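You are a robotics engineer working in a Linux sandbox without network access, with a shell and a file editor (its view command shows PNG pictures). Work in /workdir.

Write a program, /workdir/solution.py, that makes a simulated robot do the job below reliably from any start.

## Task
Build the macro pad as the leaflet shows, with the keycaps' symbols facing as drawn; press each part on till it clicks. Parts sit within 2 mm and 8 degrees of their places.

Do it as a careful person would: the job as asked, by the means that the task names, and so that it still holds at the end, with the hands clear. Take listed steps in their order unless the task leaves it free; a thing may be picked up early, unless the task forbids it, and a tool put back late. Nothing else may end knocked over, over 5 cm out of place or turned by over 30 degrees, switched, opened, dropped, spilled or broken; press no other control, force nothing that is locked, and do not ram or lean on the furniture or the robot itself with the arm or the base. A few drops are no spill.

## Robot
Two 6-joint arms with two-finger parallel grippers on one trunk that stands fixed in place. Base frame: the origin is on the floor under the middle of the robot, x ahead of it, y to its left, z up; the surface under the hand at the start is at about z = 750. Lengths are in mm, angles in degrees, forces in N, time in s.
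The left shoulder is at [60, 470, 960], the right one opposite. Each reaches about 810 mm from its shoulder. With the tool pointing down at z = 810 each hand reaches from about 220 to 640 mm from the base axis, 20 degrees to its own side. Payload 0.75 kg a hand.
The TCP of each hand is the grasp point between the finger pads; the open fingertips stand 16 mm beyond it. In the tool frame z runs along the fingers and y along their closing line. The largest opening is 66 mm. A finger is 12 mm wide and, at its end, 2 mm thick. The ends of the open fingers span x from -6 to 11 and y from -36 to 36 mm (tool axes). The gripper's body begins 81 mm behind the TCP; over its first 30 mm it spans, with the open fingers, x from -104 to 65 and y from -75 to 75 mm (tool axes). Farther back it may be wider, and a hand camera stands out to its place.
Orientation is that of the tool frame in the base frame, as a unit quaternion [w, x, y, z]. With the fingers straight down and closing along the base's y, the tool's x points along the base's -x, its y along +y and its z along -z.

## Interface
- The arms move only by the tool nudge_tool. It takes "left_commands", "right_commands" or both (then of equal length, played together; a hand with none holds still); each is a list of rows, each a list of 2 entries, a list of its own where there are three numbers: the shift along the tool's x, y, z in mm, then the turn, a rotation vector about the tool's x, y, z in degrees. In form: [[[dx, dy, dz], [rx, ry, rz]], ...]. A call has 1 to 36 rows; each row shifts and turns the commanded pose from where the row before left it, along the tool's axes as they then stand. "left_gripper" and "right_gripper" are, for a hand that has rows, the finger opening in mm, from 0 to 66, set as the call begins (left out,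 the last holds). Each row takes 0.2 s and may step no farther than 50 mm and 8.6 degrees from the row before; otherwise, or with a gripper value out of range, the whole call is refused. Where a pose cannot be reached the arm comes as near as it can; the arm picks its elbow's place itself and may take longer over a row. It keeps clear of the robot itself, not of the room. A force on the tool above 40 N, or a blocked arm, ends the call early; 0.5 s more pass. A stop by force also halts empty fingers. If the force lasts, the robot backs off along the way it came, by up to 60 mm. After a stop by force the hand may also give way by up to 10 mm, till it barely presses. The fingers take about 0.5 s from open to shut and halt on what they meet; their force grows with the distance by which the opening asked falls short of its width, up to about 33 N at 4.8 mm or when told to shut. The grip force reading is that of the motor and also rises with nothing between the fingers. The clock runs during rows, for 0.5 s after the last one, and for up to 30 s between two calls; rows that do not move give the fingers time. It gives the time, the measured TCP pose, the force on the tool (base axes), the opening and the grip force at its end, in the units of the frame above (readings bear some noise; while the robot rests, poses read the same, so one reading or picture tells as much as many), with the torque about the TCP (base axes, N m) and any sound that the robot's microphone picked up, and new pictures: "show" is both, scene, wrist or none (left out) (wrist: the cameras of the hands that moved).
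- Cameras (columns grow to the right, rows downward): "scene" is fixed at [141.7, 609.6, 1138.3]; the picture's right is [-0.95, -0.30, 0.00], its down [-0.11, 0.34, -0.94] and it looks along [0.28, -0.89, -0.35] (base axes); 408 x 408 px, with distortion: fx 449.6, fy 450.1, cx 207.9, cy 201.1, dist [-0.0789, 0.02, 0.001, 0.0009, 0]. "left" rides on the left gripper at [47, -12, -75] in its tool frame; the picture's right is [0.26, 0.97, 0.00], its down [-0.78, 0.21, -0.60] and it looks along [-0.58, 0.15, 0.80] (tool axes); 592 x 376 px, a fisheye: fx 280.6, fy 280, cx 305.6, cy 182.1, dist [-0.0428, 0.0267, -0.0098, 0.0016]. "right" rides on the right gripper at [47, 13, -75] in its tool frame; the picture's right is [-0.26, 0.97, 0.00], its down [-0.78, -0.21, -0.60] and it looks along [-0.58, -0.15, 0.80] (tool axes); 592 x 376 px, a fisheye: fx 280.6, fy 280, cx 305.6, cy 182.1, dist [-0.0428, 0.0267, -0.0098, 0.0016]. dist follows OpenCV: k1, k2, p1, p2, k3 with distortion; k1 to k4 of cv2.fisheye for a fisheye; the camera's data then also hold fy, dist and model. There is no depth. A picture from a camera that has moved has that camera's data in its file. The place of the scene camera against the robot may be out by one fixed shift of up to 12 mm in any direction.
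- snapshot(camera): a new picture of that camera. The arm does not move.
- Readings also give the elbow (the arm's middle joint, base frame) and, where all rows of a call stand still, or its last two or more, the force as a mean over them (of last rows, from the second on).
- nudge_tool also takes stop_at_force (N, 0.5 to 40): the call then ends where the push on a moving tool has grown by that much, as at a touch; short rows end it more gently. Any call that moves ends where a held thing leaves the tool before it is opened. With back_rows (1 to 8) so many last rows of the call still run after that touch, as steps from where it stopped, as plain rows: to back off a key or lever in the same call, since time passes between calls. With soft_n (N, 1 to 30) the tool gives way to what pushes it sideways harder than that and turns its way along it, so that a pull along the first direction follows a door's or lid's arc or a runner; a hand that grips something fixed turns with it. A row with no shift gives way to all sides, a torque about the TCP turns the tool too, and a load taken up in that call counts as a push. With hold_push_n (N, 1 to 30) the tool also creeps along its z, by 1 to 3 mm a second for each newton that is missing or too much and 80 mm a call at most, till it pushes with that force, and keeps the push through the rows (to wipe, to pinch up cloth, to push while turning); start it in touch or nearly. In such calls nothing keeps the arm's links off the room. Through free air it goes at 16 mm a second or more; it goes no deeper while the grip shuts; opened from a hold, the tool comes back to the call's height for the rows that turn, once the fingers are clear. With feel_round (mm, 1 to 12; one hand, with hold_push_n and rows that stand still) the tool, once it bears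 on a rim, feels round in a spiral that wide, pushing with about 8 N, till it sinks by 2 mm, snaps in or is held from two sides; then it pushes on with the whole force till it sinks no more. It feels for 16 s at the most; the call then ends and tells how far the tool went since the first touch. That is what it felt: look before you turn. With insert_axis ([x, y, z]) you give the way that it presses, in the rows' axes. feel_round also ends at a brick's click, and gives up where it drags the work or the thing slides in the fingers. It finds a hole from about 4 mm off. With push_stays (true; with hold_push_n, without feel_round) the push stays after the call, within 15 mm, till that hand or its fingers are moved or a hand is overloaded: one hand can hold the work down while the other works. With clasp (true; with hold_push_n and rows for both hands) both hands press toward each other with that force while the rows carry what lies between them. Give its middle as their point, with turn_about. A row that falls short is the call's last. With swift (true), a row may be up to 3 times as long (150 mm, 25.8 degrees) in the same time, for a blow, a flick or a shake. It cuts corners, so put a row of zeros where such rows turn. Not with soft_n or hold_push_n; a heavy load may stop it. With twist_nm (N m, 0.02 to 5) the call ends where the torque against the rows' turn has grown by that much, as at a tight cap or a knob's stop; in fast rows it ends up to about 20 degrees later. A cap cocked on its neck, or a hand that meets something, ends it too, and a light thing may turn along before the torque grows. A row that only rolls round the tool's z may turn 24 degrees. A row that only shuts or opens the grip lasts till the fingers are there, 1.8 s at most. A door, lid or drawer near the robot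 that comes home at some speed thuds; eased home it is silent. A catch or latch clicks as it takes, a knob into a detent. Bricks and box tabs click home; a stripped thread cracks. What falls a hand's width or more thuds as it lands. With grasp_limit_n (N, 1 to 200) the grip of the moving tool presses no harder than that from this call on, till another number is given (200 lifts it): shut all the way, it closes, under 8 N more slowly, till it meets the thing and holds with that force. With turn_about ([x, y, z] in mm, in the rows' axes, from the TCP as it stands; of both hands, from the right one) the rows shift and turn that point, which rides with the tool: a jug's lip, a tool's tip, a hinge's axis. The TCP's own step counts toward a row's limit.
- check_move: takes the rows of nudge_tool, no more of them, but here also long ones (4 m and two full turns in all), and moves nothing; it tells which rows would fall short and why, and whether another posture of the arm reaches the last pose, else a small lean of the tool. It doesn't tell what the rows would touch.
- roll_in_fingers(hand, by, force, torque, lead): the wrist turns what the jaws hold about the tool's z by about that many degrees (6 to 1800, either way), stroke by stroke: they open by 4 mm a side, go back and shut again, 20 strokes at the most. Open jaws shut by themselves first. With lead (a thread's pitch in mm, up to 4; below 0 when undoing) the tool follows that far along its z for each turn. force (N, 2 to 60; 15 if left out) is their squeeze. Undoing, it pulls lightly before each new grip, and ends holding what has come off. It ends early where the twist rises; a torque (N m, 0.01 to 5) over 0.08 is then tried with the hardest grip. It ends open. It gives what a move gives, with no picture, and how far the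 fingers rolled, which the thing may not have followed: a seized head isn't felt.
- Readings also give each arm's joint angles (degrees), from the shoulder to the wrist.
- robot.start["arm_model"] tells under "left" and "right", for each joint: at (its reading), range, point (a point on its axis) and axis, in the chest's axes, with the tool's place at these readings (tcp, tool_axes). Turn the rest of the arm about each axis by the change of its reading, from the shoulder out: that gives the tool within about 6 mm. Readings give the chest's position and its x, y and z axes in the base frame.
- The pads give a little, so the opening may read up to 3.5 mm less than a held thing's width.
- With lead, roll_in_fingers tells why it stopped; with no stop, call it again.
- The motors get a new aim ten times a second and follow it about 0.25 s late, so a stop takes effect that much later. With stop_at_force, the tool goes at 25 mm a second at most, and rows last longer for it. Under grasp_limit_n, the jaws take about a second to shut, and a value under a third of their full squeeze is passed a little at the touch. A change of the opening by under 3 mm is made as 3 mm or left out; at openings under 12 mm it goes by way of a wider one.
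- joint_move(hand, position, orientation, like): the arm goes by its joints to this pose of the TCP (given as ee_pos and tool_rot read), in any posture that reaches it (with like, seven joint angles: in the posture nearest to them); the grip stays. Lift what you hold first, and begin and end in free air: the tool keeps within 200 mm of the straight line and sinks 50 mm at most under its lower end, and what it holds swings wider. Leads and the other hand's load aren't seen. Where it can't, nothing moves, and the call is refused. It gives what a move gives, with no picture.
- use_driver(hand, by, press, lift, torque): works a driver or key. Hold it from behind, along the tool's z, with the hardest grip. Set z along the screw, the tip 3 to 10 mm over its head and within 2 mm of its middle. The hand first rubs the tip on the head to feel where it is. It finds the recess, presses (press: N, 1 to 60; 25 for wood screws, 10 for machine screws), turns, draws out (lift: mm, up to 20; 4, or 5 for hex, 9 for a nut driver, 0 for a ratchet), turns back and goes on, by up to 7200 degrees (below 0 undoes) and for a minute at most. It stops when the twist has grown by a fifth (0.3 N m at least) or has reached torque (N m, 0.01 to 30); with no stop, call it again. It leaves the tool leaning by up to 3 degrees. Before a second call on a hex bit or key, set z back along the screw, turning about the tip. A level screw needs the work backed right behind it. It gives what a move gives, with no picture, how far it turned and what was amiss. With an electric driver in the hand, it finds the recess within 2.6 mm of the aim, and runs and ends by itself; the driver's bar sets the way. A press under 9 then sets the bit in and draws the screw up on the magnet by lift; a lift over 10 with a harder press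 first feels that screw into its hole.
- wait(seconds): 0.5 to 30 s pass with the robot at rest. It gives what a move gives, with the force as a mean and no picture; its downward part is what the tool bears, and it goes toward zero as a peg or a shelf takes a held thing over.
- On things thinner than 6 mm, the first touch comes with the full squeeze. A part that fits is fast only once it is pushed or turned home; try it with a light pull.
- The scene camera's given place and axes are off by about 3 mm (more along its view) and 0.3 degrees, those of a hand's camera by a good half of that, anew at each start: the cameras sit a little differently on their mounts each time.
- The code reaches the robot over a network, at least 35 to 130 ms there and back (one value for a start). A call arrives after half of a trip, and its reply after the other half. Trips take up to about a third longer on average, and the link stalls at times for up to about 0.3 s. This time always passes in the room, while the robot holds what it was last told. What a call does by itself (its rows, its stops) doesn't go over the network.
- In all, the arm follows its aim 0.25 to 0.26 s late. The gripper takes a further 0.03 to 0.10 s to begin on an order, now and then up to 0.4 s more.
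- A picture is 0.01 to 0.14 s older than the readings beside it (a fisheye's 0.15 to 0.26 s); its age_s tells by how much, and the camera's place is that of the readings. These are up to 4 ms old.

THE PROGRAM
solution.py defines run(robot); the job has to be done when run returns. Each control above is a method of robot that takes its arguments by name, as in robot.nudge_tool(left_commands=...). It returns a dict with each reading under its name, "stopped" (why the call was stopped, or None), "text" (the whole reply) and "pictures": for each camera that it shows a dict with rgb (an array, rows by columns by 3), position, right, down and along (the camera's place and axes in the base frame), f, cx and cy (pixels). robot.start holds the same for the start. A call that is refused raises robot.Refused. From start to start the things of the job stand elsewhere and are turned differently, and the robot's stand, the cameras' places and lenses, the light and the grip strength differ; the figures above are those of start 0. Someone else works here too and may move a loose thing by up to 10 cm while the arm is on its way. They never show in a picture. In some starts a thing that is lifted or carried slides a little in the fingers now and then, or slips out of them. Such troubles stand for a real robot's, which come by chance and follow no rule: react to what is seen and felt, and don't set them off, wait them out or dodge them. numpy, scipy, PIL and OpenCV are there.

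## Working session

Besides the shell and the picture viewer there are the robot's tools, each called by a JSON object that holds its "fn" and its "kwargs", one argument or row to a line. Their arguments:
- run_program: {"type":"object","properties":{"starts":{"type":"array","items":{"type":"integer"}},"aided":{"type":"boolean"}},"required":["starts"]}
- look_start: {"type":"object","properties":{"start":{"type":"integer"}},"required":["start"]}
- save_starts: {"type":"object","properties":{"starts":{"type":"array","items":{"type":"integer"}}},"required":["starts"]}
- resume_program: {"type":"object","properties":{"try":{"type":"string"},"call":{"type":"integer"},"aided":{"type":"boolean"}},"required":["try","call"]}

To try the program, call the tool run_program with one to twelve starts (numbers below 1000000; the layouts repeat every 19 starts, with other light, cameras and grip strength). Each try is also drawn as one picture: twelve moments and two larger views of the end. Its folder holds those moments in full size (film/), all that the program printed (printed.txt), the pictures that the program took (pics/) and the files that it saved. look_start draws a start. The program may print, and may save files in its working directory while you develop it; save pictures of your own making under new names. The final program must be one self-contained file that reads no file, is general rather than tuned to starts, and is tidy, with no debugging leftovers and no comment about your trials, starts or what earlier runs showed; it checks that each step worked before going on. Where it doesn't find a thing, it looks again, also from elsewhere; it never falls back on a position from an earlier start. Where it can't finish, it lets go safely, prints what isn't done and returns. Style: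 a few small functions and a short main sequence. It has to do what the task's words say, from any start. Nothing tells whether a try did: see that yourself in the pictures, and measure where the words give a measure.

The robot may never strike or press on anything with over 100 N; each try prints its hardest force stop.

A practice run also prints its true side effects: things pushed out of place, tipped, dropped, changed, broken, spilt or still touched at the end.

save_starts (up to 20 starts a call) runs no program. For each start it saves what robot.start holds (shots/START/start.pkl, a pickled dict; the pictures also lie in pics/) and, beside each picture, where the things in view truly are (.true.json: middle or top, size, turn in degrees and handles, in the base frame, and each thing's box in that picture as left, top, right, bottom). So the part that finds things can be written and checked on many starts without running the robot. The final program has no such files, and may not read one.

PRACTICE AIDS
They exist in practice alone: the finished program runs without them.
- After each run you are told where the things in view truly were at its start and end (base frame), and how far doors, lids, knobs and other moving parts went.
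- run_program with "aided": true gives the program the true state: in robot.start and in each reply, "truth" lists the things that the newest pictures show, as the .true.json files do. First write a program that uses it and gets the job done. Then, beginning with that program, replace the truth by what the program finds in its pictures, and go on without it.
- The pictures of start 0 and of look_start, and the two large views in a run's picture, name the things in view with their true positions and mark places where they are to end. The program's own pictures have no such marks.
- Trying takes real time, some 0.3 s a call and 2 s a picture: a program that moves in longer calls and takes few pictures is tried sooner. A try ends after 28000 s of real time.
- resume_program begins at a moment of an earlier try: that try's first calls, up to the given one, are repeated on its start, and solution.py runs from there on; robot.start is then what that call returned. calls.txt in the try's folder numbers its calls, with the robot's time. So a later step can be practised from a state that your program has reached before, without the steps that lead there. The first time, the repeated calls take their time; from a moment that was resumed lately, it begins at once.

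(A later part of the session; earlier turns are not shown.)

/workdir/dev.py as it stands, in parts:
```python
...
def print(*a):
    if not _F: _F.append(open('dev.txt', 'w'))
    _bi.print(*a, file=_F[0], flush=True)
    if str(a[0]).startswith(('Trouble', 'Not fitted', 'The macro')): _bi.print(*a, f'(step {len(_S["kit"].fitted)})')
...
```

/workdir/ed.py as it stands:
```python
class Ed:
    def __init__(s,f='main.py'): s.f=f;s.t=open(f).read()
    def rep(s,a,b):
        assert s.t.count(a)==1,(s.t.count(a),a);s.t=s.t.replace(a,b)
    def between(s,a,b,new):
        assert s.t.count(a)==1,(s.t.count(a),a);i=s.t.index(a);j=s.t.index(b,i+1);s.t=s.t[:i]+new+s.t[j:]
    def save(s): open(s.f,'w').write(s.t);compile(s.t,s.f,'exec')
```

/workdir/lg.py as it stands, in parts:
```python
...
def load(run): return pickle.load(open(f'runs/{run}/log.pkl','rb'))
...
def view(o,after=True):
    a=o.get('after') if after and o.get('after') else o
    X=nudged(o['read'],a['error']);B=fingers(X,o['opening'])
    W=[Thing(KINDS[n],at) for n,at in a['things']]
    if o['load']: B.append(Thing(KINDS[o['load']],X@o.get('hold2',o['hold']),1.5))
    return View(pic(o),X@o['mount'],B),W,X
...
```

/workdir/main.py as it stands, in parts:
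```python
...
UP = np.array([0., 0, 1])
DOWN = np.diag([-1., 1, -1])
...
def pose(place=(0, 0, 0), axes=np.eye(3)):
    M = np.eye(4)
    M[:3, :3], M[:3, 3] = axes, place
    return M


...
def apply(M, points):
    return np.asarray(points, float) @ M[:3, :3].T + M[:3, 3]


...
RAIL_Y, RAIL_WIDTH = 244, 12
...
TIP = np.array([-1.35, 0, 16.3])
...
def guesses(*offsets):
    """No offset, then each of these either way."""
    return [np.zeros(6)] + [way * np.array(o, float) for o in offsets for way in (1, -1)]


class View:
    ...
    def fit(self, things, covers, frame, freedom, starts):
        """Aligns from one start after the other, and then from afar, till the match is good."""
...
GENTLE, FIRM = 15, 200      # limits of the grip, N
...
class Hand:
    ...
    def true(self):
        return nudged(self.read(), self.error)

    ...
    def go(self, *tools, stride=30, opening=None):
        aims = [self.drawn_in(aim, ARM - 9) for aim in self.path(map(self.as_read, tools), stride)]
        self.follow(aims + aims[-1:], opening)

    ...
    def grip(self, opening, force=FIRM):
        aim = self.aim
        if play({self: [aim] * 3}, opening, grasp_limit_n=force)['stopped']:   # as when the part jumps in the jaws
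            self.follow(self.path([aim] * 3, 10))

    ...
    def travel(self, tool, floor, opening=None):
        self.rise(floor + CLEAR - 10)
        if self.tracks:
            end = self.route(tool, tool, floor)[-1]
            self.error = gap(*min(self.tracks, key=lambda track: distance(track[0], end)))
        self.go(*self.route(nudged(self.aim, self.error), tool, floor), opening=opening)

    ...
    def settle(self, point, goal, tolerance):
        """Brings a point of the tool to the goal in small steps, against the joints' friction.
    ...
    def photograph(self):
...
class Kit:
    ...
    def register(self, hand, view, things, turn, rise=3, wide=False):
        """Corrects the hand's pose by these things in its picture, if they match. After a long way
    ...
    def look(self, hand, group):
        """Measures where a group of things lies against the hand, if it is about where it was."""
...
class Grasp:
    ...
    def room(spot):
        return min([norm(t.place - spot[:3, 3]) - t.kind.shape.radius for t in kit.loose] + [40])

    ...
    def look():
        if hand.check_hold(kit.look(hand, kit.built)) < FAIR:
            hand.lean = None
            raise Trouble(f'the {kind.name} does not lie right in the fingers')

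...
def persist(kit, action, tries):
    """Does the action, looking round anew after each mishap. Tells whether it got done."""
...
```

```bash
cd /workdir; sed -n 520,1040p main.py
```

```text
        if window.shape[:2] != (size, size):
            return 0, at
        scores = cv2.matchTemplate(window, self.sketch(at, uv.round() - half, 2 * half + 1), cv2.TM_CCORR)
        _, score, _, best = cv2.minMaxLoc(scores)
        pixels = self.view.project(middle + np.eye(3)[:2]) - uv
        shift = np.linalg.solve(pixels.T, np.subtract(best, play))
        return score / (scale ** 2 * self.kind.shape.area / 4), shifted(at, np.r_[shift, 0])

    def poses(self, place, floors):
        """The poses in which the part may rest near this place, with their scores, the best first."""
        return sorted((self.slide(resting(self.kind, rot(yaw * UP) @ rot([0, tilt, 0]), place, floor), 15)
                       for floor, tilt, yaw in itertools.product(floors, self.kind.tilts, range(0, 360, 20))),
                      key=lambda t: -t[0])

    def locate(self, place, floors):
        """The part near this place, in the pose that suits its colours and edges best, and that score."""
        found, lean = [], .1 if self.kind is DISPLAY else 6
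        for _, at in self.poses(place, floors)[:24]:
            part = Thing(self.kind, at)
            match, move = self.view.align([part], self.covers, pose(part.middle), (3, 3, .7, lean, lean, 8))
            found.append(((2 * self.slide(move @ at, 0)[0] + match) / 3, Thing(self.kind, move @ at)))
        return max(found, key=lambda f: f[0])

    def spots(self, board, pad, cell=2):
        """Places on and beside the board where a patch of the part's colour and size stands out, the best first."""
        grid = np.mgrid[-145:126:cell, -290:291:cell, 8:9].transpose(1, 2, 3, 0)[:, :, 0]
        places = apply(board.at, grid)
        places[pad.aside(places) < 0] += PAD_HEIGHT * UP
        uv = (self.view.project(places) + self.BORDER).astype(np.float32)
        alike = cv2.remap(self.gains[..., 0].clip(0), uv, None, cv2.INTER_LINEAR)
        alike *= self.view.shows(places.reshape(-1, 3), self.view.blockers).reshape(alike.shape)
        size = np.median(self.kind.shape.size) / cell
        score = cv2.GaussianBlur(alike, (0, 0), size / 4) - cv2.GaussianBlur(alike, (0, 0), size)
        score[(np.abs(grid[..., 0]) > 115) | (np.abs(grid[..., 1]) > RAIL_Y - 12)] /= 3
        peaks = (score == cv2.dilate(score, np.ones((9, 9)))) & (score > .02)
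        return places[peaks][np.argsort(-score[peaks])]


def resting(kind, axes, place, floor):
    """The pose of a part with these axes that has its middle over the place and touches the floor."""
    return pose(np.r_[(place - axes @ kind.shape.middle)[:2], floor - (kind.corners @ axes[2]).min()], axes)


# ------------------------------------------------------------------------------------- hands

TABLE = 750                 # about
EASY, FARTHEST = 575, 588   # level distance from shoulder to wrist
ARM, SHOULDER_HEIGHT = 606, 960
GENTLE, FIRM = 15, 200      # limits of the grip, N
PRESS = 33                  # the hardest push, N
SAG, DRIFT = 1.5, 1.2       # how far the wrist gives, and the tool strays outward, as it pushes
CLEAR = 90                  # height of the TCP over the mat at which a hand may travel
PUT_TILTS = (36, 30, 20, 10, 0, -10, -20, -30, -40)     # of the tool that sets a part down
TOPPLES = 48                # a part that is let go of at a greater tilt falls on its side


class Hand:
    """One arm. It knows the pose it was told (aim) and how far it truly is from its reading (error)."""

    def __init__(self, robot, side):
        self.robot, self.side, self.reply = robot, side, robot.start
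        self.way = 1 if side == 'left' else -1
        self.shoulder = np.array([60, 470 * self.way])
        self.aim, self.error = self.read(), np.zeros(6)
        self.tracks = []                    # pairs of a true pose and its reading
        self.mount, self.mount_match = None, 0
        self.load, self.hold = None, None   # the part that it holds, and its pose in the tool frame
        self.lean, self.clicked = None, False

    def reading(self, name):
        return self.reply[f'{self.side}_{name}']

    def read(self):
        return pose(self.reading('ee_pos'), Rotation.from_quat(np.roll(self.reading('tool_rot'), -1)).as_matrix())

    def true(self):
        return nudged(self.read(), self.error)

    def as_read(self, tool):
        return pose(tool[:3, 3] - self.error[:3], rot(self.error[3:]).T @ tool[:3, :3])

    def slant(self, tilt=30, swing=0):
        """Tool axes with the jaws across the key rows, the wrist out to its side and the camera upright."""
        return rot(self.way * swing * UP) @ rot([-self.way * tilt, 0, 0]) @ rot(self.way * 90 * UP) @ DOWN

    def outward(self):
        way = self.read()[:2, 3] - self.shoulder
        return np.r_[way / norm(way), 0]

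    def leans(self, kind):
        """The tool's axes, against the pad, with which it may fit a part of this kind."""
        return [self.slant()] if kind.symmetry else [self.slant(32, swing) for swing in (0, 20)]

    def stretch(self, tool, shifts=0):
        return norm(apply(tool, WRIST)[:2] + shifts - self.shoulder, axis=-1)

    def drawn_in(self, tool, limit):
        """This pose, moved toward the shoulder if the arm would stretch beyond the limit."""
        inward = np.r_[self.shoulder - apply(tool, WRIST)[:2], 0]
        return shifted(tool, inward * max(1 - limit / norm(inward), 0))

    def roll(self, tool):
        """The angle of the arm's last joint in this pose, counted about the upward direction."""
        reach = apply(tool, WRIST) - [*self.shoulder, SHOULDER_HEIGHT]
        slope = np.tan(np.arccos(min(norm(reach) / ARM, 1)))
        hinge = np.cross(reach - slope * norm(reach) * UP, tool[:3, 2])
        return -np.degrees(np.arctan2(hinge @ tool[:3, 0], hinge @ tool[:3, 1]))

    def effort(self, tool):
        """A cost that grows steeply toward the ends of the arm's reach."""
        stretch = self.stretch(tool)
        return stretch / 10 + 5 * max(stretch - EASY + 5, 0) + 5 * max(abs(self.roll(tool)) - 155, 0)

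    def reaches(self, tools, floor):
        """Whether the arm can travel to each of these poses in turn and go down to it."""
        aim, way = self.aim, [nudged(self.aim, self.error)]
        for tool in tools:
            way += self.route(way[-1], tool, floor) + [tool]
        rows = self.rows([self.drawn_in(self.as_read(tool), ARM - 9) for tool in way])
        self.aim = aim
        return 'short' not in self.robot.check_move(**{self.side + '_commands': rows})['text']

    def rows(self, aims):
        """The rows that lead through these aims, rounded as the robot rounds them."""
        rows = []
        for aim in aims:
            step = gap(inv(self.aim) @ aim)
            step = np.r_[step[:3].round(1), step[3:].round(2) * (norm(step[3:]) > .05)]
            rows.append([step[:3].tolist(), step[3:].tolist()])
            self.aim = self.aim @ twist(step)
        return rows

    def path(self, goals, stride):
        aims = [self.aim]
        for goal in goals:
            start, way = aims[-1], gap(goal, aims[-1])
            way[3:] *= norm(way[3:]) > .8   # a small turn shakes the wrist more than it helps
            count = int(np.ceil(max(norm(way[:3]) / stride, norm(way[3:]) / 7, 1)))
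            aims += [nudged(start, way * (k + 1) / count) for k in range(count)]
        return aims[1:]

    def go(self, *tools, stride=30, opening=None):
        aims = [self.drawn_in(aim, ARM - 9) for aim in self.path(map(self.as_read, tools), stride)]
        self.follow(aims + aims[-1:], opening)

    def follow(self, aims, opening=None):
        for k in range(0, len(aims), 36):
            play({self: aims[k:k + 36]}, opening)

    def shift(self, by, stride=4):
        self.follow(self.path([shifted(self.aim, by)], stride))

    def grip(self, opening, force=FIRM):
        aim = self.aim
        if play({self: [aim] * 3}, opening, grasp_limit_n=force)['stopped']:   # as when the part jumps in the jaws
            self.follow(self.path([aim] * 3, 10))

    def beside(self, by):
        """The aim that lies this far from where the arm has got to."""
        return pose(self.read()[:3, 3] + by, self.aim[:3, :3])

    def relax(self):
        """Ends a push, after which the aim is not known, by aiming at where the arm is."""
        self.aim = self.read()
        self.take(self.robot.joint_move(hand=self.side, position=self.reading('ee_pos'),
                                        orientation=self.reading('tool_rot'), like=self.reading('joint angles')))

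    def take(self, reply):
        self.reply = reply
        self.clicked |= 'snap' in reply['text']
        if reply['stopped']:
            self.aim = self.read()

    def rise(self, to):
        """Takes up the slack of the joints and goes straight up till the TCP is truly about that high."""
        short = to - self.true()[2, 3]
        if short > 6:
            taut = self.beside(2.5 * self.outward() + 4.5 * UP)
            self.follow(self.path([taut, shifted(taut, 6 * UP), shifted(taut, short * UP)], 8))
        for _ in range(3):
            short = to - self.true()[2, 3]
            if short > 6:
                self.shift(short * UP, 8)

    def route(self, start, end, floor):
        """A way over everything on the board to a pose above the end. A large turn is made with
        the tool upright, and the way round that the last joint allows."""
        start, end = (shifted(M, max(floor + CLEAR - M[2, 3], 0) * UP) for M in (start, end))
        rolls = np.linspace(self.roll(start), self.roll(end), 4)
        if norm(gap(end, start)[3:]) < 50 and np.ptp(rolls) < 120:
            return [start, end]
        x, y, z = (start + end)[:3, 3] / 2
        middle = self.drawn_in(pose([max(x, 340), y, z], DOWN), EASY)
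        return [start] + [middle @ upright(0, self.roll(middle) - roll) for roll in rolls] + [end]

    def travel(self, tool, floor, opening=None):
        self.rise(floor + CLEAR - 10)
        if self.tracks:
            end = self.route(tool, tool, floor)[-1]
            self.error = gap(*min(self.tracks, key=lambda track: distance(track[0], end)))
        self.go(*self.route(nudged(self.aim, self.error), tool, floor), opening=opening)

    def park(self, floor):
        tool = pose([330, 340 * self.way, floor + 190], self.slant())
        if norm(gap(self.true(), tool)[:3]) > 50:
            self.travel(tool, floor)

    def within(self, miss, tolerance):
        """Whether a miss is small enough across the jaws, along them and in height."""
        across = self.aim[:3, 1]
        return (np.abs(miss @ np.transpose([across, np.cross(across, UP), UP])) < tolerance).all()

    def settle(self, point, goal, tolerance):
        """Brings a point of the tool to the goal in small steps, against the joints' friction.
        Where it bears on something just before, it takes that for the goal's height."""
        before = None
        for _ in range(22):
            over = max(apply(self.true(), point)[2] - goal[2], 0)
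            lag = (self.read() - self.aim)[:3, 3]
            bears = (lag[2] > 11 + over / 3 or lag[2] > 4 and norm(lag[:2]) > 10 + over / 3
                     or norm(self.reading('contact_force')) > 26)
            if bears and over > 8 or norm(lag[:2]) > 18:
                raise Trouble('something is in the way of the hand')
            if bears:
                self.error[2] -= over + 1
                self.shift(2 * self.outward() + 3 * UP)
            miss = goal - apply(self.true(), point)
            if self.within(miss, tolerance):
                break
            if miss[2] < -2.5 or norm(miss[:2]) > 4:
                step, before = (miss + min(norm(miss[:2]), over) * UP) * [.7, .7, .6], None
            else:
                change = 0 if before is None else miss - before
                step, before = np.clip(.5 * miss + .7 * change, -.6, .6), miss
            self.shift(step)

    def feel_in(self):
        """Goes down with what it holds, feels round with it till it sinks in, and pushes it on."""
        self.grip(0)
        if self.reading('opening') < 7:
            raise Trouble(f'the {self.load.kind.name} has slipped out')
        down = (-(UP + .12 * self.outward()) @ self.aim[:3, :3]).tolist()
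        if not play({self: [self.aim] * 3}, hold_push_n=self.load.kind.push, feel_round=3, insert_axis=down)['stopped']:
            self.relax()

    def press(self):
        """Pushes down harder and harder till something clicks. The soft arm would push outward too,
        so it aims inward and gives way to the force from the side."""
        for _ in range(14):
            force = np.array(self.reading('contact_force'))
            if self.clicked or force[2] > PRESS:
                break
            step = force * [.2, .2, 0] - 6 * (UP + .4 * self.outward())
            limit = float(min(PRESS + 4 - force[2], 40))
            if play({self: self.path([shifted(self.aim, step)], 4)}, stop_at_force=limit)['stopped']:
                break
        self.relax()

    def photograph(self):
        picture = play({self: [self.aim]}, show='wrist')['pictures'][self.side]
        if self.mount_match < .9 and not self.load and self.reading('opening') > 20:
            self.calibrate(picture)
        tool, half = self.true(), self.reading('opening') / 2
        blockers = [Thing(finger, tool @ pose([0, way * half, 0]), .5) for way, finger in FINGERS]
        if self.load:
            blockers.append(Thing(self.load.kind, tool @ self.hold, 1.5))
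        return View(picture, tool @ self.mount, blockers)

    def calibrate(self, picture):
        """Finds where the camera sits on the hand from where it sees the fingers."""
        axes = Rotation.from_matrix(np.transpose([picture[k] for k in ('right', 'down', 'along')]))
        given = inv(self.read()) @ pose(picture['position'], axes.as_matrix())
        lines = FINGER_LINES + [0, self.reading('opening') / 2, 0]
        lines = np.vstack([lines, lines * [1, -1, 1]])
        jaws = Thing(Kind('jaws', Shape(lines, lines, False)), np.eye(4))
        match, move = View(picture, given).align([jaws], [], pose(given[:3, 3]), [1.5] * 3 + [.12] * 3, WIDE)
        if match >= self.mount_match:
            self.mount, self.mount_match = inv(move) @ given, match

    def correct(self, view, move):
        """Takes into account that the hand and its view are truly off by this move."""
        true = move @ self.true()
        self.error = gap(true, self.read())
        self.tracks = [t for t in self.tracks if distance(t[0], true) > 25] + [(true, self.read())]
        carry([view] + view.blockers, move)

    def check_hold(self, view):
        """Measures how the part lies between the fingers, and gives how well that matches. Of the
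        large parts a tilt hardly shows from above, so they count as level while that fits."""
        kind, tool = self.load.kind, self.true()
        part = Thing(kind, tool @ self.hold)
        pinch = upright(apply(tool, TIP), yaw_of(tool[:, 1:]))
        slid, tilted = [[0, 2.5, 0, 0, 0, 0], [0, 0, 4, 0, 0, 0]], 10 * np.eye(6)[3:5]
        level, loose = ((1, 1.5), slid), ((6, 4), [*tilted, *slid])
        for tilts, offsets in [loose] if kind is SWITCH else [level, loose]:
            match, move = view.fit([part], view.fingers, pinch, (.4, 1.5, .4, *tilts, 2), guesses(*offsets))
            if match > FAIR:
                self.hold = inv(tool) @ move @ part.at
                break
        return match


def play(plans, opening=None, **options):
    """One call that takes each of these hands through its aims."""
    touching = options.keys() & {'hold_push_n', 'stop_at_force', 'grasp_limit_n'}
    for hand, aims in plans.items():
        options[hand.side + '_commands'] = hand.rows(aims)
        if opening is not None:
            options[hand.side + '_gripper'] = float(opening)
    reply = hand.robot.nudge_tool(**options)
    for hand in plans:
        hand.take(reply)
    if 'out of reach' in reply['text']:
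        for hand in plans:
            hand.relax()
        if not touching:
            raise Trouble('a pose was out of reach')
    if reply['stopped'] and not touching:
        raise Trouble(f'a move was stopped ({reply["stopped"]})')
    return reply


# ---------------------------------------------------------------------------------- the kit

# Where a hand looks for the pad (x, y to its own side), and then, from the pad, for the rest.
PAD_VIEWS = [(400, 160), (450, 40), (340, 40), (450, 280), (300, 280)]
PART_VIEWS = [[(-10, 60), (-60, 160), (25, 160)], [(25, 220), (-60, 220), (-100, 40), (70, 60), (-20, 120)]]


class Kit:
    """Where the board, the pad and the parts are, and what is done."""

    def __init__(self, robot):
        self.hands = [Hand(robot, 'right'), Hand(robot, 'left')]
        self.pad, self.board = Thing(PAD, pose((TABLE + 8 + PAD_HEIGHT) * UP)), None
        self.loose, self.fitted, self.steps = [], [], list(STEPS)
        self.home = None            # where the board was at first
        self.stands = None          # the parts that lay ready on stands, in the pad's frame
        self.known = []             # the loose parts that should still lie as they were measured
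        self.tried = []             # the tool poses of earlier grasps

    @property
    def floor(self):
        return self.pad.place[2] - PAD_HEIGHT

    @property
    def slid(self):
        return (self.board.place - self.home) * [1, 1, 0]

    @property
    def built(self):
        return [self.pad] + self.fitted

    @property
    def things(self):
        return self.built + self.loose + ([self.board] if self.board else [])

    @property
    def holder(self):
        return next((hand for hand in self.hands if hand.load), None)

    def seat(self, kind, spot):
        return self.pad.at @ pose([*spot, kind.seat])

    def missing(self):
        """The kinds of the parts that are still to be fitted and have not been found."""
        kinds = [kind for kind, _ in self.steps]
        for part in self.loose:
            kinds.remove(part.kind)
        return kinds

    def crowding(self, tool, opening, but=None):
        """By how much a hand in this pose would come too near to anything."""
        points = hand_points(opening)
        margin, points = 1.2 + norm(points - TIP, axis=1) / 35, apply(tool, points)
        x, _, z = apply(inv(self.board.at), points + self.slid).T
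        table, leaflet = z + 8, 125 + z / 2 - x
        room = np.min([table, leaflet] + [t.clearance(points) for t in self.things if t is not but], axis=0)
        return max((margin - room).max(), 0)

    def make_way(self, hand):
        for other in self.hands:
            if other is not hand:
                other.park(self.floor)

    def visit(self, hand, tool, opening=None):
        """Takes one hand to a pose over the board, with the other one out of its way."""
        self.make_way(hand)
        hand.travel(tool, self.floor, None if hand.load else opening)

    def go_to_look(self, hand, place):
        """Takes the open hand to this place, or as near to it as the arm reaches."""
        self.visit(hand, hand.drawn_in(pose([max(place[0], 270), *place[1:]], hand.slant()), EASY), 55)

    def look_from(self, hand, place):
        self.go_to_look(hand, place)
        return hand.photograph()

    def search(self, view, kind, near):
        others = [t for t in self.loose + self.fitted if t in self.loose or t.kind is kind]
        return Search(view, kind, near.middle, self.board, self.pad, [t for t in others if t is not near])

    def register(self, hand, view, things, turn, rise=3, wide=False):
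        """Corrects the hand's pose by these things in its picture, if they match. After a long way
        the hand may be farther off, so the search can be made wide."""
        frame = pose(apply(hand.true(), 30 * UP))
        offsets = np.kron([[6], [11]], np.eye(6)[:2]) if wide else []
        match, move = view.fit(things, view.blockers, frame, [4, 4, rise] + [turn] * 3, guesses(*offsets))
        if match > FAIR:
            hand.correct(view, inv(move))
        return match > FAIR

    def orient(self, hand):
        """A picture by which a hand in a new posture finds where it truly is."""
        view = hand.photograph()
        self.register(hand, view, self.built + self.loose, 1.5, wide=True)
        return view

    def measure(self, view, group):
        """The match and the move that bring a group of things onto the picture."""
        first = group[0]
        covers = view.blockers + [t for t in self.things if t not in group]
        ray = first.middle - view.at[:3, 3]
        rise = 1 if first.kind in (PAD, SWITCH) else .01
        if first.kind in KNOBS or first in self.loose and norm(ray[:2]) > -ray[2] / 2:
            rise = 4
        if tilt_of(first.at) > 15:
            at = self.search(view, first.kind, first).slide(first.at, 10)[1]
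            starts = [gap(at, first.at), np.zeros(6)]
            return view.fit(group, covers, pose(first.middle), (3, 3, rise, 2, 2, 4), starts)
        starts = guesses(*3 * np.eye(6)[:2])
        if first.kind in [SWITCH] + KEYCAPS + KNOBS:
            starts = [view.colour_offset(first, self.board), np.zeros(6)]
        return view.fit(group, covers, first.at, (3, 3, rise, .01, .01, 6), starts)

    def look(self, hand, group):
        """Measures where a group of things lies against the hand, if it is about where it was."""
        view, first = hand.photograph(), group[0]
        high = hand.true()[2, 3] > self.floor + 65
        if first is self.board:
            self.register(hand, view, self.things, 3, wide=True)
        else:   # one small part tells too little about the height
            self.register(hand, view, self.built + self.loose, .6, 1 if first is self.pad or high else .01, high)
        match, move = self.measure(view, group)
        if match < FAIR and first is self.pad and self.spot_pad(view):     # a push has dragged it along
            match, move = self.measure(view, group)
        if match < (FAIR if first is self.pad or high and first.kind is not DISPLAY else POOR):
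            raise Trouble(f'the {first.kind.name} is not where it was')
        if match > FAIR:
            seen = apply(move, first.middle)
            way = seen - view.at[:3, 3]
            glare = first.kind in KNOBS and norm(way[:2]) < -way[2] / 2     # it changes a knob's size
            level = pose((way / way[2] if glare else UP) * (first.middle - seen)[2])
            if not glare:
                hand.correct(view, level)
            carry(group, level @ move)
        return view

    def survey(self):
        """Finds the pad, the board and all parts that are still to be fitted."""
        pad = self.pad.at
        self.board, self.loose = None, []
        for hand in self.hands:
            hand.tracks = []
        self.find_pad()
        views = self.look_round()
        if self.home is None:
            self.home, self.known = self.board.place, self.loose
            self.stands = moved([t for t in self.loose if t.kind in (SWITCH, DISPLAY)], inv(self.pad.at))
        known = self.known + moved(self.known, self.pad.at @ inv(pad))
        strange = [t for t in self.loose if not any(self.same(t, k) for k in known)]
        self.loose = [t for t in self.loose if t not in strange]
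        self.known = list(self.loose)
        for kind in self.missing():
            self.hunt(kind, [t.middle for t in strange if t.kind is kind] + self.suspects(kind, views))

    def look_round(self):
        """Finds the board and the upright parts on it, and gives the pictures."""
        views, sightings, sure = [], [], False
        for places in PART_VIEWS:
            for hand, (x, y) in itertools.product(self.hands, places):
                first = not hand.tracks
                if first or places is PART_VIEWS[0] or not sure:
                    view = self.look_from(hand, apply(self.pad.at, [x, y * hand.way, 115]))
                    if self.anchor(hand, view) if first else self.register(hand, view, self.things, 1.5, wide=True):
                        views.append(view)
                        sightings += self.sight(view)
                        sure = self.choose(sightings)
                        self.square_up(views, [part for _, part in sightings])
        if not self.board or not all(hand.tracks for hand in self.hands):
            raise Trouble('the board was not found')
        return views

    def squared(self, part):
        """Of the poses in which the part is the same, the one that is turned least against the pad."""
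        turn = yaw_of(inv(self.pad.at) @ part.at)
        return part.at @ upright(0, (wrapped(turn, part.kind.symmetry) if part.kind.symmetry else 0) - turn)

    def same(self, a, b):
        return a.kind is b.kind and (np.abs(gap(self.squared(a), self.squared(b))) < [6, 6, 6, 12, 12, 12]).all()

    def hunt(self, kind, places):
        """Looks from above at these places for a part that has fallen or been moved."""
        found = []
        for place in places:
            if len(found) < 5 and all(f[0] < .75 and norm((place - f[2])[:2]) > 14 for f in found):
                found.append((*self.inspect(kind, place), place))
        if found:
            score, part, place = max(found, key=lambda f: f[0])
            if not self.accept(score, part):
                self.accept(*self.inspect(kind, place, max))

    def suspects(self, kind, views):
        """The places where such a part seems to lie, the likeliest first."""
        searches = [self.search(view, kind, Thing(kind, view.at)) for view in views]
        rough = [search.poses(place, self.floors(place))[0]
                 for search in searches for place in search.spots(self.board, self.pad)[:4]]
        rough = [self.weigh(score, Thing(kind, at)) for score, at in rough]
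        return [part.middle for score, part in sorted(rough, key=lambda r: -r[0]) if score > 0]

    def weigh(self, score, part):
```

```bash
cd /workdir; sed -n 1040,1545p main.py
```

```text
    def weigh(self, score, part):
        """A find beside the board counts for less. For the display it does not count: the table looks just like it."""
        aside = self.board.aside(part.middle)
        return score * (aside < -16 if part.kind is DISPLAY else 1 if aside < 0 else .7), part

    def floors(self, place):
        """The heights on which something near this place may lie."""
        tops = [(self.floor - 8, -99)] + [(t.place[2] + t.kind.top, t.aside(place)) for t in [self.board] + self.built]
        lowest = max(z for z, aside in tops if aside < -8)
        return {round(z, 1) for z, aside in tops if aside < 8 and z >= lowest}

    def inspect(self, kind, place, which=min):
        """Looks at how a part lies near this place, with the nearer hand or the other. Gives a score and the part."""
        hand = which(self.hands, key=lambda h: h.stretch(pose(place, h.slant())))
        self.go_to_look(hand, place)
        search = self.search(self.orient(hand), kind, Thing(kind, pose(place)))
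        return self.weigh(*search.locate(place, self.floors(place)))

    def accept(self, score, part):
        sure = score > (.45 if part.kind is DISPLAY else .6)
        if sure:
            self.loose.append(part)
            self.known.append(part)
        return sure

    def pad_in(self, view):
        places = [t.at for t in view.candidates(PAD, self.floor)[:10] + [self.pad]]
        return view.best_of(self.built, places, [], (10, 10, 10, 4, 4, 6), .68 if self.fitted else GOOD)

    def spot_pad(self, view):
        """Takes the pad to be where this picture shows it, if it does."""
        at = self.pad_in(view)
        if at is not None:
            carry(self.built, upright([*at[:2, 3], self.pad.place[2]], yaw_of(at)) @ inv(self.pad.at))
        return at is not None

    def find_pad(self):
        for (x, y), hand in itertools.product(PAD_VIEWS, self.hands):
            if self.spot_pad(self.look_from(hand, [x, y * hand.way, TABLE + 215])):
                return
        raise Trouble('the pad was not found')

    def anchor(self, hand, view):
        """Ties a hand whose error is not known yet to the pad, if that is in the picture."""
        at = self.pad_in(view)
        if at is not None:
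            hand.correct(view, self.pad.at @ inv(at))
        return at is not None

    def find_board(self, view):
        """A rail alone leaves open where along it the board lies, so several places are tried."""
        rough = [t for t in view.candidates(BOARD, self.floor)
                 if (np.abs(apply(inv(t.at), self.pad.place)[:2]) < [130, 200]).all()]
        places = [t.at @ pose([x, 0, 0]) for t in rough[:3] for x in range(-60, 61, 20)]
        at = view.best_of(rough[:1], places, self.built, (10, 10, .01, .01, .01, 4), .92)
        return None if at is None else Thing(BOARD, at)

    def sight(self, view):
        """All in this picture that may be a part, each with its match."""
        self.board = self.board or self.find_board(view)
        sightings = []
        for kind in dict(self.steps if self.board else ()):
            for part in list(filter(self.on_mat, view.candidates(kind, self.floor, self.board)))[:30]:
                match, move = view.align([part], view.blockers + self.built, part.at, LEVEL, least=30)
                carry([part], move)
                if match > FAIR and view.shows(apply(part.at, kind.shape.solid), view.blockers).mean() > .9:
                    sightings.append((match, part))
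        return sightings

    def choose(self, sightings):
        """Takes the best sightings for the parts, and tells whether all are found beyond doubt."""
        self.loose, worst = [], 0
        for match, part in sorted(sightings, key=lambda s: -s[0]):
            if part.kind in self.missing() and all(norm(t.place - part.place) > 13 for t in self.loose):
                self.loose.append(part)
                worst = match
        return self.board and not self.missing() and (worst > .72 or not self.loose)

    def on_mat(self, part):
        on_board, on_pad = (np.abs(apply(inv(t.at), part.place)[:2]) for t in (self.board, self.pad))
        return (on_board < [115, 238]).all() and (on_pad > [62, 80]).any()

    def square_up(self, views, parts):
        """Turns and shifts all that was found so that, on the whole, the hands are where they read."""
        true, read = np.array([t for hand in self.hands for t in hand.tracks])[..., :3, 3].swapaxes(0, 1)
        a, b = ((p - p.mean(0)) @ [1, 1j, 0] for p in (true, read))
        move = upright(read.mean(0), np.angle(np.vdot(a, b), deg=True)) @ pose(-true.mean(0))
        carry({*self.things, *parts, *views, *(b for view in views for b in view.blockers)}, move)
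        for hand in self.hands:
            hand.tracks = [(move @ true, read) for true, read in hand.tracks]
            hand.error = gap(*hand.tracks[-1]) if hand.tracks else hand.error


# ----------------------------------------------------------------------------------- the job

@dataclass(eq=False)
class Grasp:
    """A way to take a part."""
    hand: Hand
    part: Thing
    at: np.ndarray          # the part's pose, out of those in which it is the same
    tool: np.ndarray
    opening: float
    cost: float
    lean: np.ndarray = None     # the tool's axes at the seat; None if the part is only to be turned
    then: tuple = ()            # where the tool goes next


def tool_for(kind, at, lean):
    """The tool's pose that holds a part at this pose, with the lower corner of the tips just past its middle."""
    past = lean[:, 0] * [1, 1, 0]
    return at @ pose(kind.grip * UP + past / norm(past) - lean @ TIP, lean)


def fitting_grasps(kit, part, spot):
    """The ways to take the part so that it can be fitted."""
    kind = part.kind
    for hand in kit.hands:
        for lean, yaw in itertools.product(hand.leans(kind), range(0, 360, kind.symmetry or 30)):
            at = kit.squared(part) @ upright(0, yaw)
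            take, put = (tool_for(kind, M, lean) for M in (at, kit.seat(kind, spot)))
            if abs(take[2, 1]) < .26 and tilt_of(take) > 135 and max(map(hand.stretch, (take, put))) < FARTHEST:
                cost = max(map(hand.effort, (take, put))) + norm(gap(take, put)[3:]) / (2 if kind is SWITCH else 1)
                for room in (11, 7.5):
                    if kit.crowding(take, kind.width + room, part) < .5:
                        yield Grasp(hand, part, at, take, kind.width + room, cost - room, lean, (put,))
                        break


def turning_grasps(kit, part):
    """The ways to take the part anyhow. The best let the hand set it down the most upright."""
    kind, R = part.kind, part.at[:3, :3]
    lowest = apply(part.at, kind.corners)[:, 2].min()
    turn = wrapped(yaw_of(inv(part.at) @ kit.pad.at), kind.symmetry or 1)
    for hand, swing, tilt in itertools.product(kit.hands, range(0, 360, 15), (-42, -25, 0, 30)):
        axes = rot((swing + yaw_of(R[:, 1:])) * UP) @ hand.slant(tilt)
        tool = pose(part.middle - axes @ (BLADE[:2].mean(0) - 3 * UP), axes)
        tool = shifted(tool, max(lowest + 1.7 - apply(tool, BLADE[:2])[:, 2].min(), 0) * UP)
        across = np.abs(axes[:, 1] @ R)
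        skew = np.degrees(np.arccos(min(across[:2].max() if kind.symmetry else norm(across[:2]), 1)))
        left = min(off_rest(kind, hand.slant(t) @ axes.T @ R) for t in PUT_TILTS)
        cost = hand.effort(tool) + left + 2 * skew + abs(tilt) / 6 + abs(hand.roll(tool) + turn / 2) / 10
        width = np.ptp(kind.shape.solid @ R.T @ axes[:, 1])
        for room in (9, 5) if hand.stretch(tool) < FARTHEST and width < 55 else ():
            crowding = 30 * kit.crowding(tool, width + room, part) + 4 * kit.crowding(tool, width + room + 8, part)
            yield Grasp(hand, part, part.at, tool, width + room, cost + crowding - 2 * room)


def off_rest(kind, axes):
    """The cost of setting a part down with these axes. What would topple is better laid on its side."""
    tilt = tilt_of(axes)
    return abs(tilt - kind.tilts[0]) if tilt < TOPPLES else 60 + abs(tilt - 100) / 2


def best_grasp(kit, grasps):
    """The cheapest grasp that the arm can reach. One that was tried before counts as dearer."""
    def cost(grasp):
        return grasp.cost + 40 * sum(distance(grasp.tool, tool) < 20 for tool in kit.tried)

    for grasp in sorted(grasps, key=cost)[:12]:
        kit.make_way(grasp.hand)
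        if grasp.hand.reaches([grasp.tool, *grasp.then], kit.floor):
            return grasp


def pairs(kit):
    """The steps that are left, each with a loose part for it. Fallen parts come first."""
    parts = sorted(kit.loose, key=lambda part: (tilt_of(part.at) < 15 and kit.pad.aside(part.place) > 0,
                                                -norm(part.place - kit.pad.place)))
    for kind, spot in kit.steps:
        part = next((p for p in parts if p.kind is kind), None)
        if part:
            parts.remove(part)
            yield part, spot


def least_stretch(kit, part, spot, shifts):
    """How far an arm has to stretch for a part and its seat, for each of these shifts of the board."""
    free, crowded = [], []
    for hand in kit.hands:
        for lean in hand.leans(part.kind):
            take, put = (tool_for(part.kind, at, lean)
                         for at in (pose(part.place, kit.pad.at[:3, :3]), kit.seat(part.kind, spot)))
            palm = apply(take, PALM)
            near = (kit.pad.aside(palm[palm[:, 2] < kit.pad.place[2] + 26]) < 0).any()
            (crowded if near else free).append(np.maximum(hand.stretch(take, shifts), hand.stretch(put, shifts)))
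    return np.min(free or crowded, axis=0)


def bring_within_reach(kit):
    """Slides the board no farther than it takes for the arms to reach every part and its seat."""
    shifts = np.vstack([[0, 0], np.mgrid[-70:-9:5, -90:91:5].reshape(2, -1).T - kit.slid[:2]])
    worst = np.max([least_stretch(kit, part, spot, shifts) for part, spot in pairs(kit)], axis=0)
    best = np.argmin(norm(shifts, axis=1) + 10 * (worst - EASY).clip(0))
    if worst[0] > max(worst[best], EASY) + 7:
        slide_board(kit, np.r_[shifts[best], 0])


def holds_rail(hand):
    return abs(hand.reading('opening') - RAIL_WIDTH) < 4


def take_rail(kit, hand):
    """Grips a free stretch of the rail on the hand's side. Its height hardly shows, so a miss is tried lower."""
    def room(spot):
        return min([norm(t.place - spot[:3, 3]) - t.kind.shape.radius for t in kit.loose] + [40])

    spot = max((kit.board.at @ pose([x, RAIL_Y * hand.way, 0]) for x in range(-70, 11, 5)), key=room)
    tool = spot @ pose(-DOWN @ TIP, DOWN)
    hand.travel(tool, kit.floor, RAIL_WIDTH + 16)
    kit.look(hand, [kit.board])
    hand.go(shifted(tool, 20 * UP), stride=10)
    for height in (3, -5):
        hand.settle(TIP, spot[:3, 3] + height * UP, (1, 3, 1.5))
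        hand.grip(0, GENTLE)
        if holds_rail(hand):
            return
        hand.grip(RAIL_WIDTH + 16)
    raise Trouble('a rail of the board was missed')


def drag(hands, by):
    """Moves the hands level and together, though they trail their aims. Gives how far they came."""
    def done():
        return ([hand.read()[:3, 3] for hand in hands] - starts) * [1, 1, 0]

    starts = np.array([hand.read()[:3, 3] for hand in hands])
    # An arm that pushes outward would also bear down and jam the board on the table, so it pulls up first.
    play({hand: [hand.beside(4 * (hand.outward() @ by) / norm(by) * UP)] * 2 for hand in hands})
    for hand in hands * 4:
        if hand.outward() @ by > 0 and hand.reading('contact_force')[2] > -4:
            hand.shift(2.5 * UP)
    for _ in range(5):
        count = int(norm(by - done(), axis=1).max() / 4)
        if count > 1:
            play({hand: [shifted(hand.aim, way * (k + 1) / count) for k in range(count)]
                  for hand, way in zip(hands, by - done())})
    play({hand: [hand.beside(0)] * 2 for hand in hands})
    return done().mean(0)


def slide_board(kit, by):
    """Takes the board by both rails and slides it over the table."""
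    try:
        for hand in kit.hands:
            take_rail(kit, hand)
        play({hand: [hand.aim] * 3 for hand in kit.hands}, 0, grasp_limit_n=FIRM)
        carry(kit.things, pose(drag(kit.hands, by)))
        if not all(map(holds_rail, kit.hands)):
            raise Trouble('a rail of the board has slipped out')
    finally:
        play({hand: [hand.aim] * 3 for hand in kit.hands}, RAIL_WIDTH + 16)
        for hand in kit.hands:
            hand.rise(kit.floor + CLEAR)


def close_in(kit, hand, part, hold, tolerance):
    """Brings the open fingers round the part, so that it has this pose in the tool frame."""
    hand.go(shifted(part.at @ inv(hold), 14 * UP), stride=10)
    for _ in range(4):
        kit.look(hand, [part])
        goal = apply(part.at @ inv(hold), TIP)
        if hand.within(goal - apply(hand.true(), TIP), 1.3 * tolerance):
            break
        hand.settle(TIP, goal, tolerance)


def pick(kit, grasp):
    """Takes a part, and checks by the opening that it sits right between the fingers."""
    hand, part, kind = grasp.hand, grasp.part, grasp.part.kind
    part.at, hold = grasp.at, inv(grasp.tool) @ grasp.at
    kit.known = [t for t in kit.known if t is not part]
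    kit.tried.append(grasp.tool)
    kit.visit(hand, grasp.tool, grasp.opening)
    if grasp.lean is not None and norm(gap(grasp.tool, grasp.then[0])[3:]) < 20:
        kit.look(hand, [part])
    else:
        kit.orient(hand)
        hand.go(shifted(grasp.tool, 32 * UP), stride=10)
        kit.look(hand, [part])
    for _ in range(3):
        close_in(kit, hand, part, hold, np.array([1, 1.5, 1] if grasp.lean is None else [.35, 1, .8]))
        hand.grip(0, GENTLE)
        wider = hand.reading('opening') - kind.width
        slack = 2.5 if kind is DISPLAY else .8      # a display that leans comes straight as it is lifted
        if hand.reading('opening') > 8 if grasp.lean is None else -.8 < wider < slack:
            kit.loose.remove(part)
            hand.hold = inv(hand.true()) @ part.at
            hand.hold[1, 3] -= apply(hand.hold, kind.grip * UP)[1]
            hand.load, hand.lean, hand.clicked = part, grasp.lean, False
            return hand
        hand.grip(grasp.opening)
        hold = hold @ pose(-np.clip(1.5 * wider, -1, 2.5) * UP)
    raise Trouble(f'the {kind.name} was not gripped')


def bring_over(kit, hand, spot):
    """Brings the held part just over its seat, looking at both on the way."""
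    def tool(height):
        seat = kit.seat(kind, spot)
        askew = np.degrees(np.cross(hand.lean @ hand.hold[:3, 2], UP)) + [SAG * hand.way, 0, 0]
        axes = seat[:3, :3] @ rot(askew * max(1 - 2 / (norm(askew) + 1e-9), 0)) @ hand.lean
        return pose(seat[:3, 3] + (height + 2) * UP - DRIFT * hand.outward() - axes @ apply(hand.hold, 2 * UP), axes)

    def look():
        if hand.check_hold(kit.look(hand, kit.built)) < FAIR:
            hand.lean = None
            raise Trouble(f'the {kind.name} does not lie right in the fingers')

    kind = hand.load.kind
    kit.visit(hand, tool(0))
    look()
    hand.go(tool(kind.hover + 14), stride=10)
    for _ in range(4):
        look()
        foot = apply(hand.hold, 2 * UP)
        goal, tolerance = apply(tool(kind.hover), foot), np.array([.5, .5, 1.2])
        if hand.within(goal - apply(hand.true(), foot), 1.5 * tolerance):
            break
        hand.settle(foot, goal, tolerance)


def off_seat(kit, hand, spot):
    """Where the held part is from its seat."""
    return apply(inv(kit.seat(hand.load.kind, spot)) @ hand.true() @ hand.hold, 2 * UP) - 2 * UP


def engaged(kit, hand, spot):
    """Whether the held part is seen to be in its hole or on its pin. A knob slides easily
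    in the fingers, so it is looked for along its shaft."""
    view, kind = kit.look(hand, kit.built), hand.load.kind
    seat, match = kit.seat(kind, spot), 0
    if kind in KNOBS:
        match, move = view.fit([Thing(kind, seat)], view.fingers, seat, (.7, .7, 3, 1, 1, 2),
                               np.outer([3, 0, 6, 9, 12], np.eye(6)[2]))
    if match > .68:
        hand.hold = inv(hand.true()) @ move @ seat
    elif hand.check_hold(view) < FAIR:
        return False
    *aside, height = off_seat(kit, hand, spot)
    return norm(aside) < 2 and height < kind.entry and tilt_of(hand.true() @ hand.hold) < 10


def let_go(hand):
    hand.load = None
    hand.grip(min(hand.reading('opening') + 11, 66))


def press_top(kit, hand, spot):
    """Lets go of the part on its seat, and presses on its top with the shut fingers."""
    def top(over):
        return apply(kit.seat(kind, spot), (height + kind.top + over) * UP)

    kind, height = hand.load.kind, max(off_seat(kit, hand, spot)[2], 1)
    let_go(hand)
    for _ in range(3):
        if not hand.clicked:
            hand.rise(top(10)[2] - (hand.true()[:3, :3] @ TIP)[2])
            hand.grip(0)
            kit.look(hand, kit.built)
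            hand.settle(TIP, top(1), (1, 1, 1))
            hand.press()


def press_home(kit, hand, spot):
    """Sets the held part on its seat, presses it on till it clicks, and lets go of it."""
    kind = hand.load.kind
    bring_over(kit, hand, spot)
    hand.feel_in()
    if not hand.clicked and engaged(kit, hand, spot):
        if kind in KEYCAPS:
            hand.press()
        else:
            press_top(kit, hand, spot)
    if not hand.clicked:
        if kind in KEYCAPS + KNOBS:     # it may have tilted in the fingers
            hand.lean = None
        raise Trouble(f'the {kind.name} did not click')
    kit.fitted.append(Thing(kind, kit.seat(kind, spot)))
    kit.steps.pop(0)
    if hand.load:
        let_go(hand)
    hand.rise(kit.floor + CLEAR - 10)


def free_places(kit, kind):
    """Places on the mat with room round them, from which a hand can take a part to its seat, with their costs."""
    places = apply(kit.board.at, np.mgrid[-70:71:14, -200:201:16, 0:1].reshape(3, -1).T)
    room = np.min([t.aside(places) for t in kit.built + kit.loose + moved(kit.stands, kit.pad.at)], axis=0)
    seat = kit.seat(*kit.steps[0])
    stretch = np.min([norm(places[:, :2] - hand.shoulder, axis=1).clip(hand.stretch(tool_for(kind, seat, hand.slant())))
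                      for hand in kit.hands], axis=0)
    costs = 3 * (32 - room).clip(0) + (stretch - 540).clip(0) + (290 - places[:, 0]).clip(0)
    return zip(costs, places)


def resting_tools(kit, hand):
    """The tool poses that set the held part down, the best first: upright, turned right and clear of all else."""
    kind, options = hand.load.kind, []
    tilts = sorted(PUT_TILTS, key=lambda tilt: off_rest(kind, hand.slant(tilt) @ hand.hold[:3, :3]))[:2]
    places = sorted(free_places(kit, kind), key=lambda p: p[0] + norm(p[1] - hand.true()[:3, 3]) / 10)[:12]
    stands = [t for t in moved(kit.stands, kit.pad.at) if t.kind is kind is DISPLAY]
    for tilt, swing in itertools.product(tilts, range(-180, 180, 15)):
        axes = kit.pad.at[:3, :3] @ hand.slant(tilt, swing) @ hand.hold[:3, :3]
        turn = abs(wrapped(yaw_of(axes) - yaw_of(kit.pad.at), kind.symmetry or 1))
        if tilt_of(axes) > TOPPLES:     # it is best turned further if its top points to the hand's side
            turn = abs(wrapped(yaw_of(axes[:, 2:]) - 90 * hand.way)) / 3
        elif kind is SWITCH:            # it comes to lie aslant, and is best taken if it leans toward the robot
            turn = abs(wrapped(yaw_of(-axes[:, 2:]) - 20 * hand.way)) / 4
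        cost = off_rest(kind, axes) + turn + abs(swing) / 10
        for extra, place in [(0, stands[0].place)] if stands and tilt_of(axes) < TOPPLES else places:
            tool = resting(kind, axes, place, kit.floor) @ inv(hand.hold)
            options.append((cost + extra + hand.effort(tool), tool))
    options = sorted(options, key=lambda option: option[0])[:150]
    opening = hand.reading('opening') + 11
    return [tool for _, tool in sorted(options, key=lambda o: o[0] + 30 * kit.crowding(o[1], opening))]


def set_down(kit, hand):
    """Sets the held part down where it can be taken better, and looks at how it has come to lie."""
    kind, tools = hand.load.kind, resting_tools(kit, hand)
    kit.make_way(hand)
    tool = next((tool for tool in tools[:40:2] if hand.reaches([tool], kit.floor)), tools[0])
    kit.visit(hand, tool)
    kit.orient(hand)
    hand.go(shifted(tool, 14 * UP), stride=10)
    view = hand.photograph()
    kit.register(hand, view, kit.built + kit.loose, .6, 1)
    hand.check_hold(view)
    lowest = min(apply(hand.hold, kind.corners), key=lambda corner: apply(hand.true(), corner)[2])
    hand.settle(lowest, np.r_[apply(tool, lowest)[:2], kit.floor - .5], (2, 2, .8))
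    let_go(hand)
    kit.accept(*kit.inspect(kind, apply(tool @ hand.hold, kind.shape.middle)))


def take_next(kit):
    """Takes the next part so that it can be fitted, turning it over first if it lies wrong. Gives the hand."""
    kind = kit.steps[0][0]
    for _ in range(5):
        if not any(part.kind is kind for part in kit.loose):
            raise Trouble(f'the {kind.name} was not found')
        bring_within_reach(kit)
        part, spot = next(pairs(kit))
        grasp = best_grasp(kit, fitting_grasps(kit, part, spot)) or best_grasp(kit, turning_grasps(kit, part))
        if not grasp:
            raise Trouble(f'the {kind.name} is out of reach')
        hand = pick(kit, grasp)
        if hand.lean is not None:
            return hand
        set_down(kit, hand)
    raise Trouble(f'the {kind.name} could not be turned right')


def do_step(kit):
    press_home(kit, kit.holder or take_next(kit), kit.steps[0][1])


def recover(kit, failures):
    """Finds everything anew, unless a part is still held. If that lies wrong or keeps failing, it is set down."""
    for hand in kit.hands:
        if hand.load:
            hand.grip(0, GENTLE)
        if hand.reading('finger_force') > 4 and not hand.load or hand.reading('opening') < 7:
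            let_go(hand)
        hand.rise(kit.floor + CLEAR - 10)
    if not kit.holder:
        kit.survey()
    elif failures % 3 == 0 or kit.holder.lean is None:
        set_down(kit, kit.holder)


def persist(kit, action, tries):
    """Does the action, looking round anew after each mishap. Tells whether it got done."""
    for failures in range(tries):
        try:
            if failures:
                recover(kit, failures)
            action(kit)
            return True
        except (Trouble, kit.hands[0].robot.Refused) as trouble:
            print('Trouble:', trouble)
    return False


def slide_back(kit):
    if norm(kit.slid) > 25:
        slide_board(kit, -kit.slid - [4, 0, 0])


def clear_hands(kit):
    for hand in kit.hands:
        if hand.load:
            set_down(kit, hand)
        hand.park(kit.floor)


def run(robot):
    kit = Kit(robot)
    if persist(kit, Kit.survey, 2):
        while kit.steps and persist(kit, do_step, 9):
            pass
        persist(kit, clear_hands, 2)
        persist(kit, slide_back, 3)
    persist(kit, clear_hands, 2)
    left = ', '.join(kind.name for kind, _ in kit.steps)
    print(f'Not fitted: {left}.' if left else 'The macro pad is built.')
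```

```bash
cd /workdir; cat > fix11.py <<'EOF'
from ed import Ed
e=Ed()
e.rep("""        offsets = np.kron([[6], [11]], np.eye(6)[:2]) if wide else []
        match, move = view.fit(things, view.blockers, frame, [4, 4, rise] + [turn] * 3, guesses(*offsets))
""","""        offsets = [(6, 0), (0, 6), (6, 6), (6, -6), (11, 0), (0, 11)] @ np.eye(6)[:2] if wide else []
        match, move = view.fit(things, view.blockers, frame, [4, 4, rise] + [turn] * 3, guesses(*offsets))
""")
e.rep("""        places = [t.at @ pose([x, 0, 0]) for t in rough[:3] for x in range(-60, 61, 20)]
""","""        places = [t.at @ pose([apply(inv(t.at), self.pad.place)[0] - x, 0, 0])
                  for t in rough[:3] for x in range(-40, 81, 20)]
""")
e.between("""    def room(spot):
        return min([norm(t.place - spot""","""        hand.grip(0, GENTLE)
        if holds_rail""","""    def room(spot):
        return min([norm(t.place - apply(kit.board.at, spot)) - t.kind.shape.radius for t in kit.loose] + [40])

    def tool(height):
        return kit.board.at @ pose(spot + height * UP - DOWN @ TIP, DOWN)

    spot = max(([x, RAIL_Y * hand.way, 0] for x in range(-70, 11, 5)), key=room)
    hand.travel(tool(0), kit.floor, RAIL_WIDTH + 16)
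    kit.look(hand, [kit.board])
    hand.go(tool(20), stride=10)
    kit.register(hand, hand.photograph(), [kit.board], .6, 1, wide=True)
    for height in (3, -5):
        hand.settle(TIP, apply(tool(height), TIP), (1, 3, 1.5))
""")
e.rep("persist(kit, slide_back, 3)","persist(kit, slide_back, 5)")
e.save()
EOF
python fix11.py; diff main.py main_v10.py; ls shots | head -50; ls runs | tail -5; ls runs/046* | head; python - <<'EOF'
import json,glob
import numpy as np
for s in range(19):
    fs=glob.glob(f'shots/{s}/*/*.true.json')+glob.glob(f'shots/{s}/*.true.json')
    T={}
    for f in fs:
        d=json.load(open(f))
        d=d if isinstance(d,list) else d.get('things',d)
        for t in d: T[t['name']]=t
    if s==0: print(list(T))
    b=[t for n,t in T.items() if 'board' in n or 'mat' in n or 'tray' in n]
    p=[t for n,t in T.items() if 'base' in n or 'pad' in n]
    print(s,[(t['name'],t.get('centre'),t.get('yaw')) for t in b+p])
EOF
```

```text
926c926
<         offsets = [(6, 0), (0, 6), (6, 6), (6, -6), (11, 0), (0, 11)] @ np.eye(6)[:2] if wide else []
---
>         offsets = np.kron([[6], [11]], np.eye(6)[:2]) if wide else []
1093,1094c1093
<         places = [t.at @ pose([apply(inv(t.at), self.pad.place)[0] - x, 0, 0])
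<                   for t in rough[:3] for x in range(-40, 81, 20)]
---
>         places = [t.at @ pose([x, 0, 0]) for t in rough[:3] for x in range(-60, 61, 20)]
1246c1245
<         return min([norm(t.place - apply(kit.board.at, spot)) - t.kind.shape.radius for t in kit.loose] + [40])
---
>         return min([norm(t.place - spot[:3, 3]) - t.kind.shape.radius for t in kit.loose] + [40])
1248,1252c1247,1249
<     def tool(height):
<         return kit.board.at @ pose(spot + height * UP - DOWN @ TIP, DOWN)
< 
<     spot = max(([x, RAIL_Y * hand.way, 0] for x in range(-70, 11, 5)), key=room)
<     hand.travel(tool(0), kit.floor, RAIL_WIDTH + 16)
---
>     spot = max((kit.board.at @ pose([x, RAIL_Y * hand.way, 0]) for x in range(-70, 11, 5)), key=room)
>     tool = spot @ pose(-DOWN @ TIP, DOWN)
>     hand.travel(tool, kit.floor, RAIL_WIDTH + 16)
1254,1255c1251
<     hand.go(tool(20), stride=10)
<     kit.register(hand, hand.photograph(), [kit.board], .6, 1, wide=True)
---
>     hand.go(shifted(tool, 20 * UP), stride=10)
1257c1253
<         hand.settle(TIP, apply(tool(height), TIP), (1, 3, 1.5))
---
>         hand.settle(TIP, spot[:3, 3] + height * UP, (1, 3, 1.5))
1546c1542
<         persist(kit, slide_back, 5)
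---
>         persist(kit, slide_back, 3)
0
1
10
11
12
13
14
15
16
17
18
2
3
4
5
6
7
8
9
046_start126
046_start127
046_start128
046_start129
046_start130
runs/046_start119:
calls.txt
dev.txt
film
film.png
log.pkl
pics
printed.txt
solution.py

['key switch', 'red keycap', 'orange keycap', 'yellow keycap', 'green keycap', 'teal keycap', 'blue keycap', 'purple keycap', 'white keycap']
0 []
1 []
2 []
3 []
4 []
5 []
6 []
7 []
8 []
9 []
10 []
11 []
12 []
13 []
14 []
15 []
16 []
17 []
18 []
```

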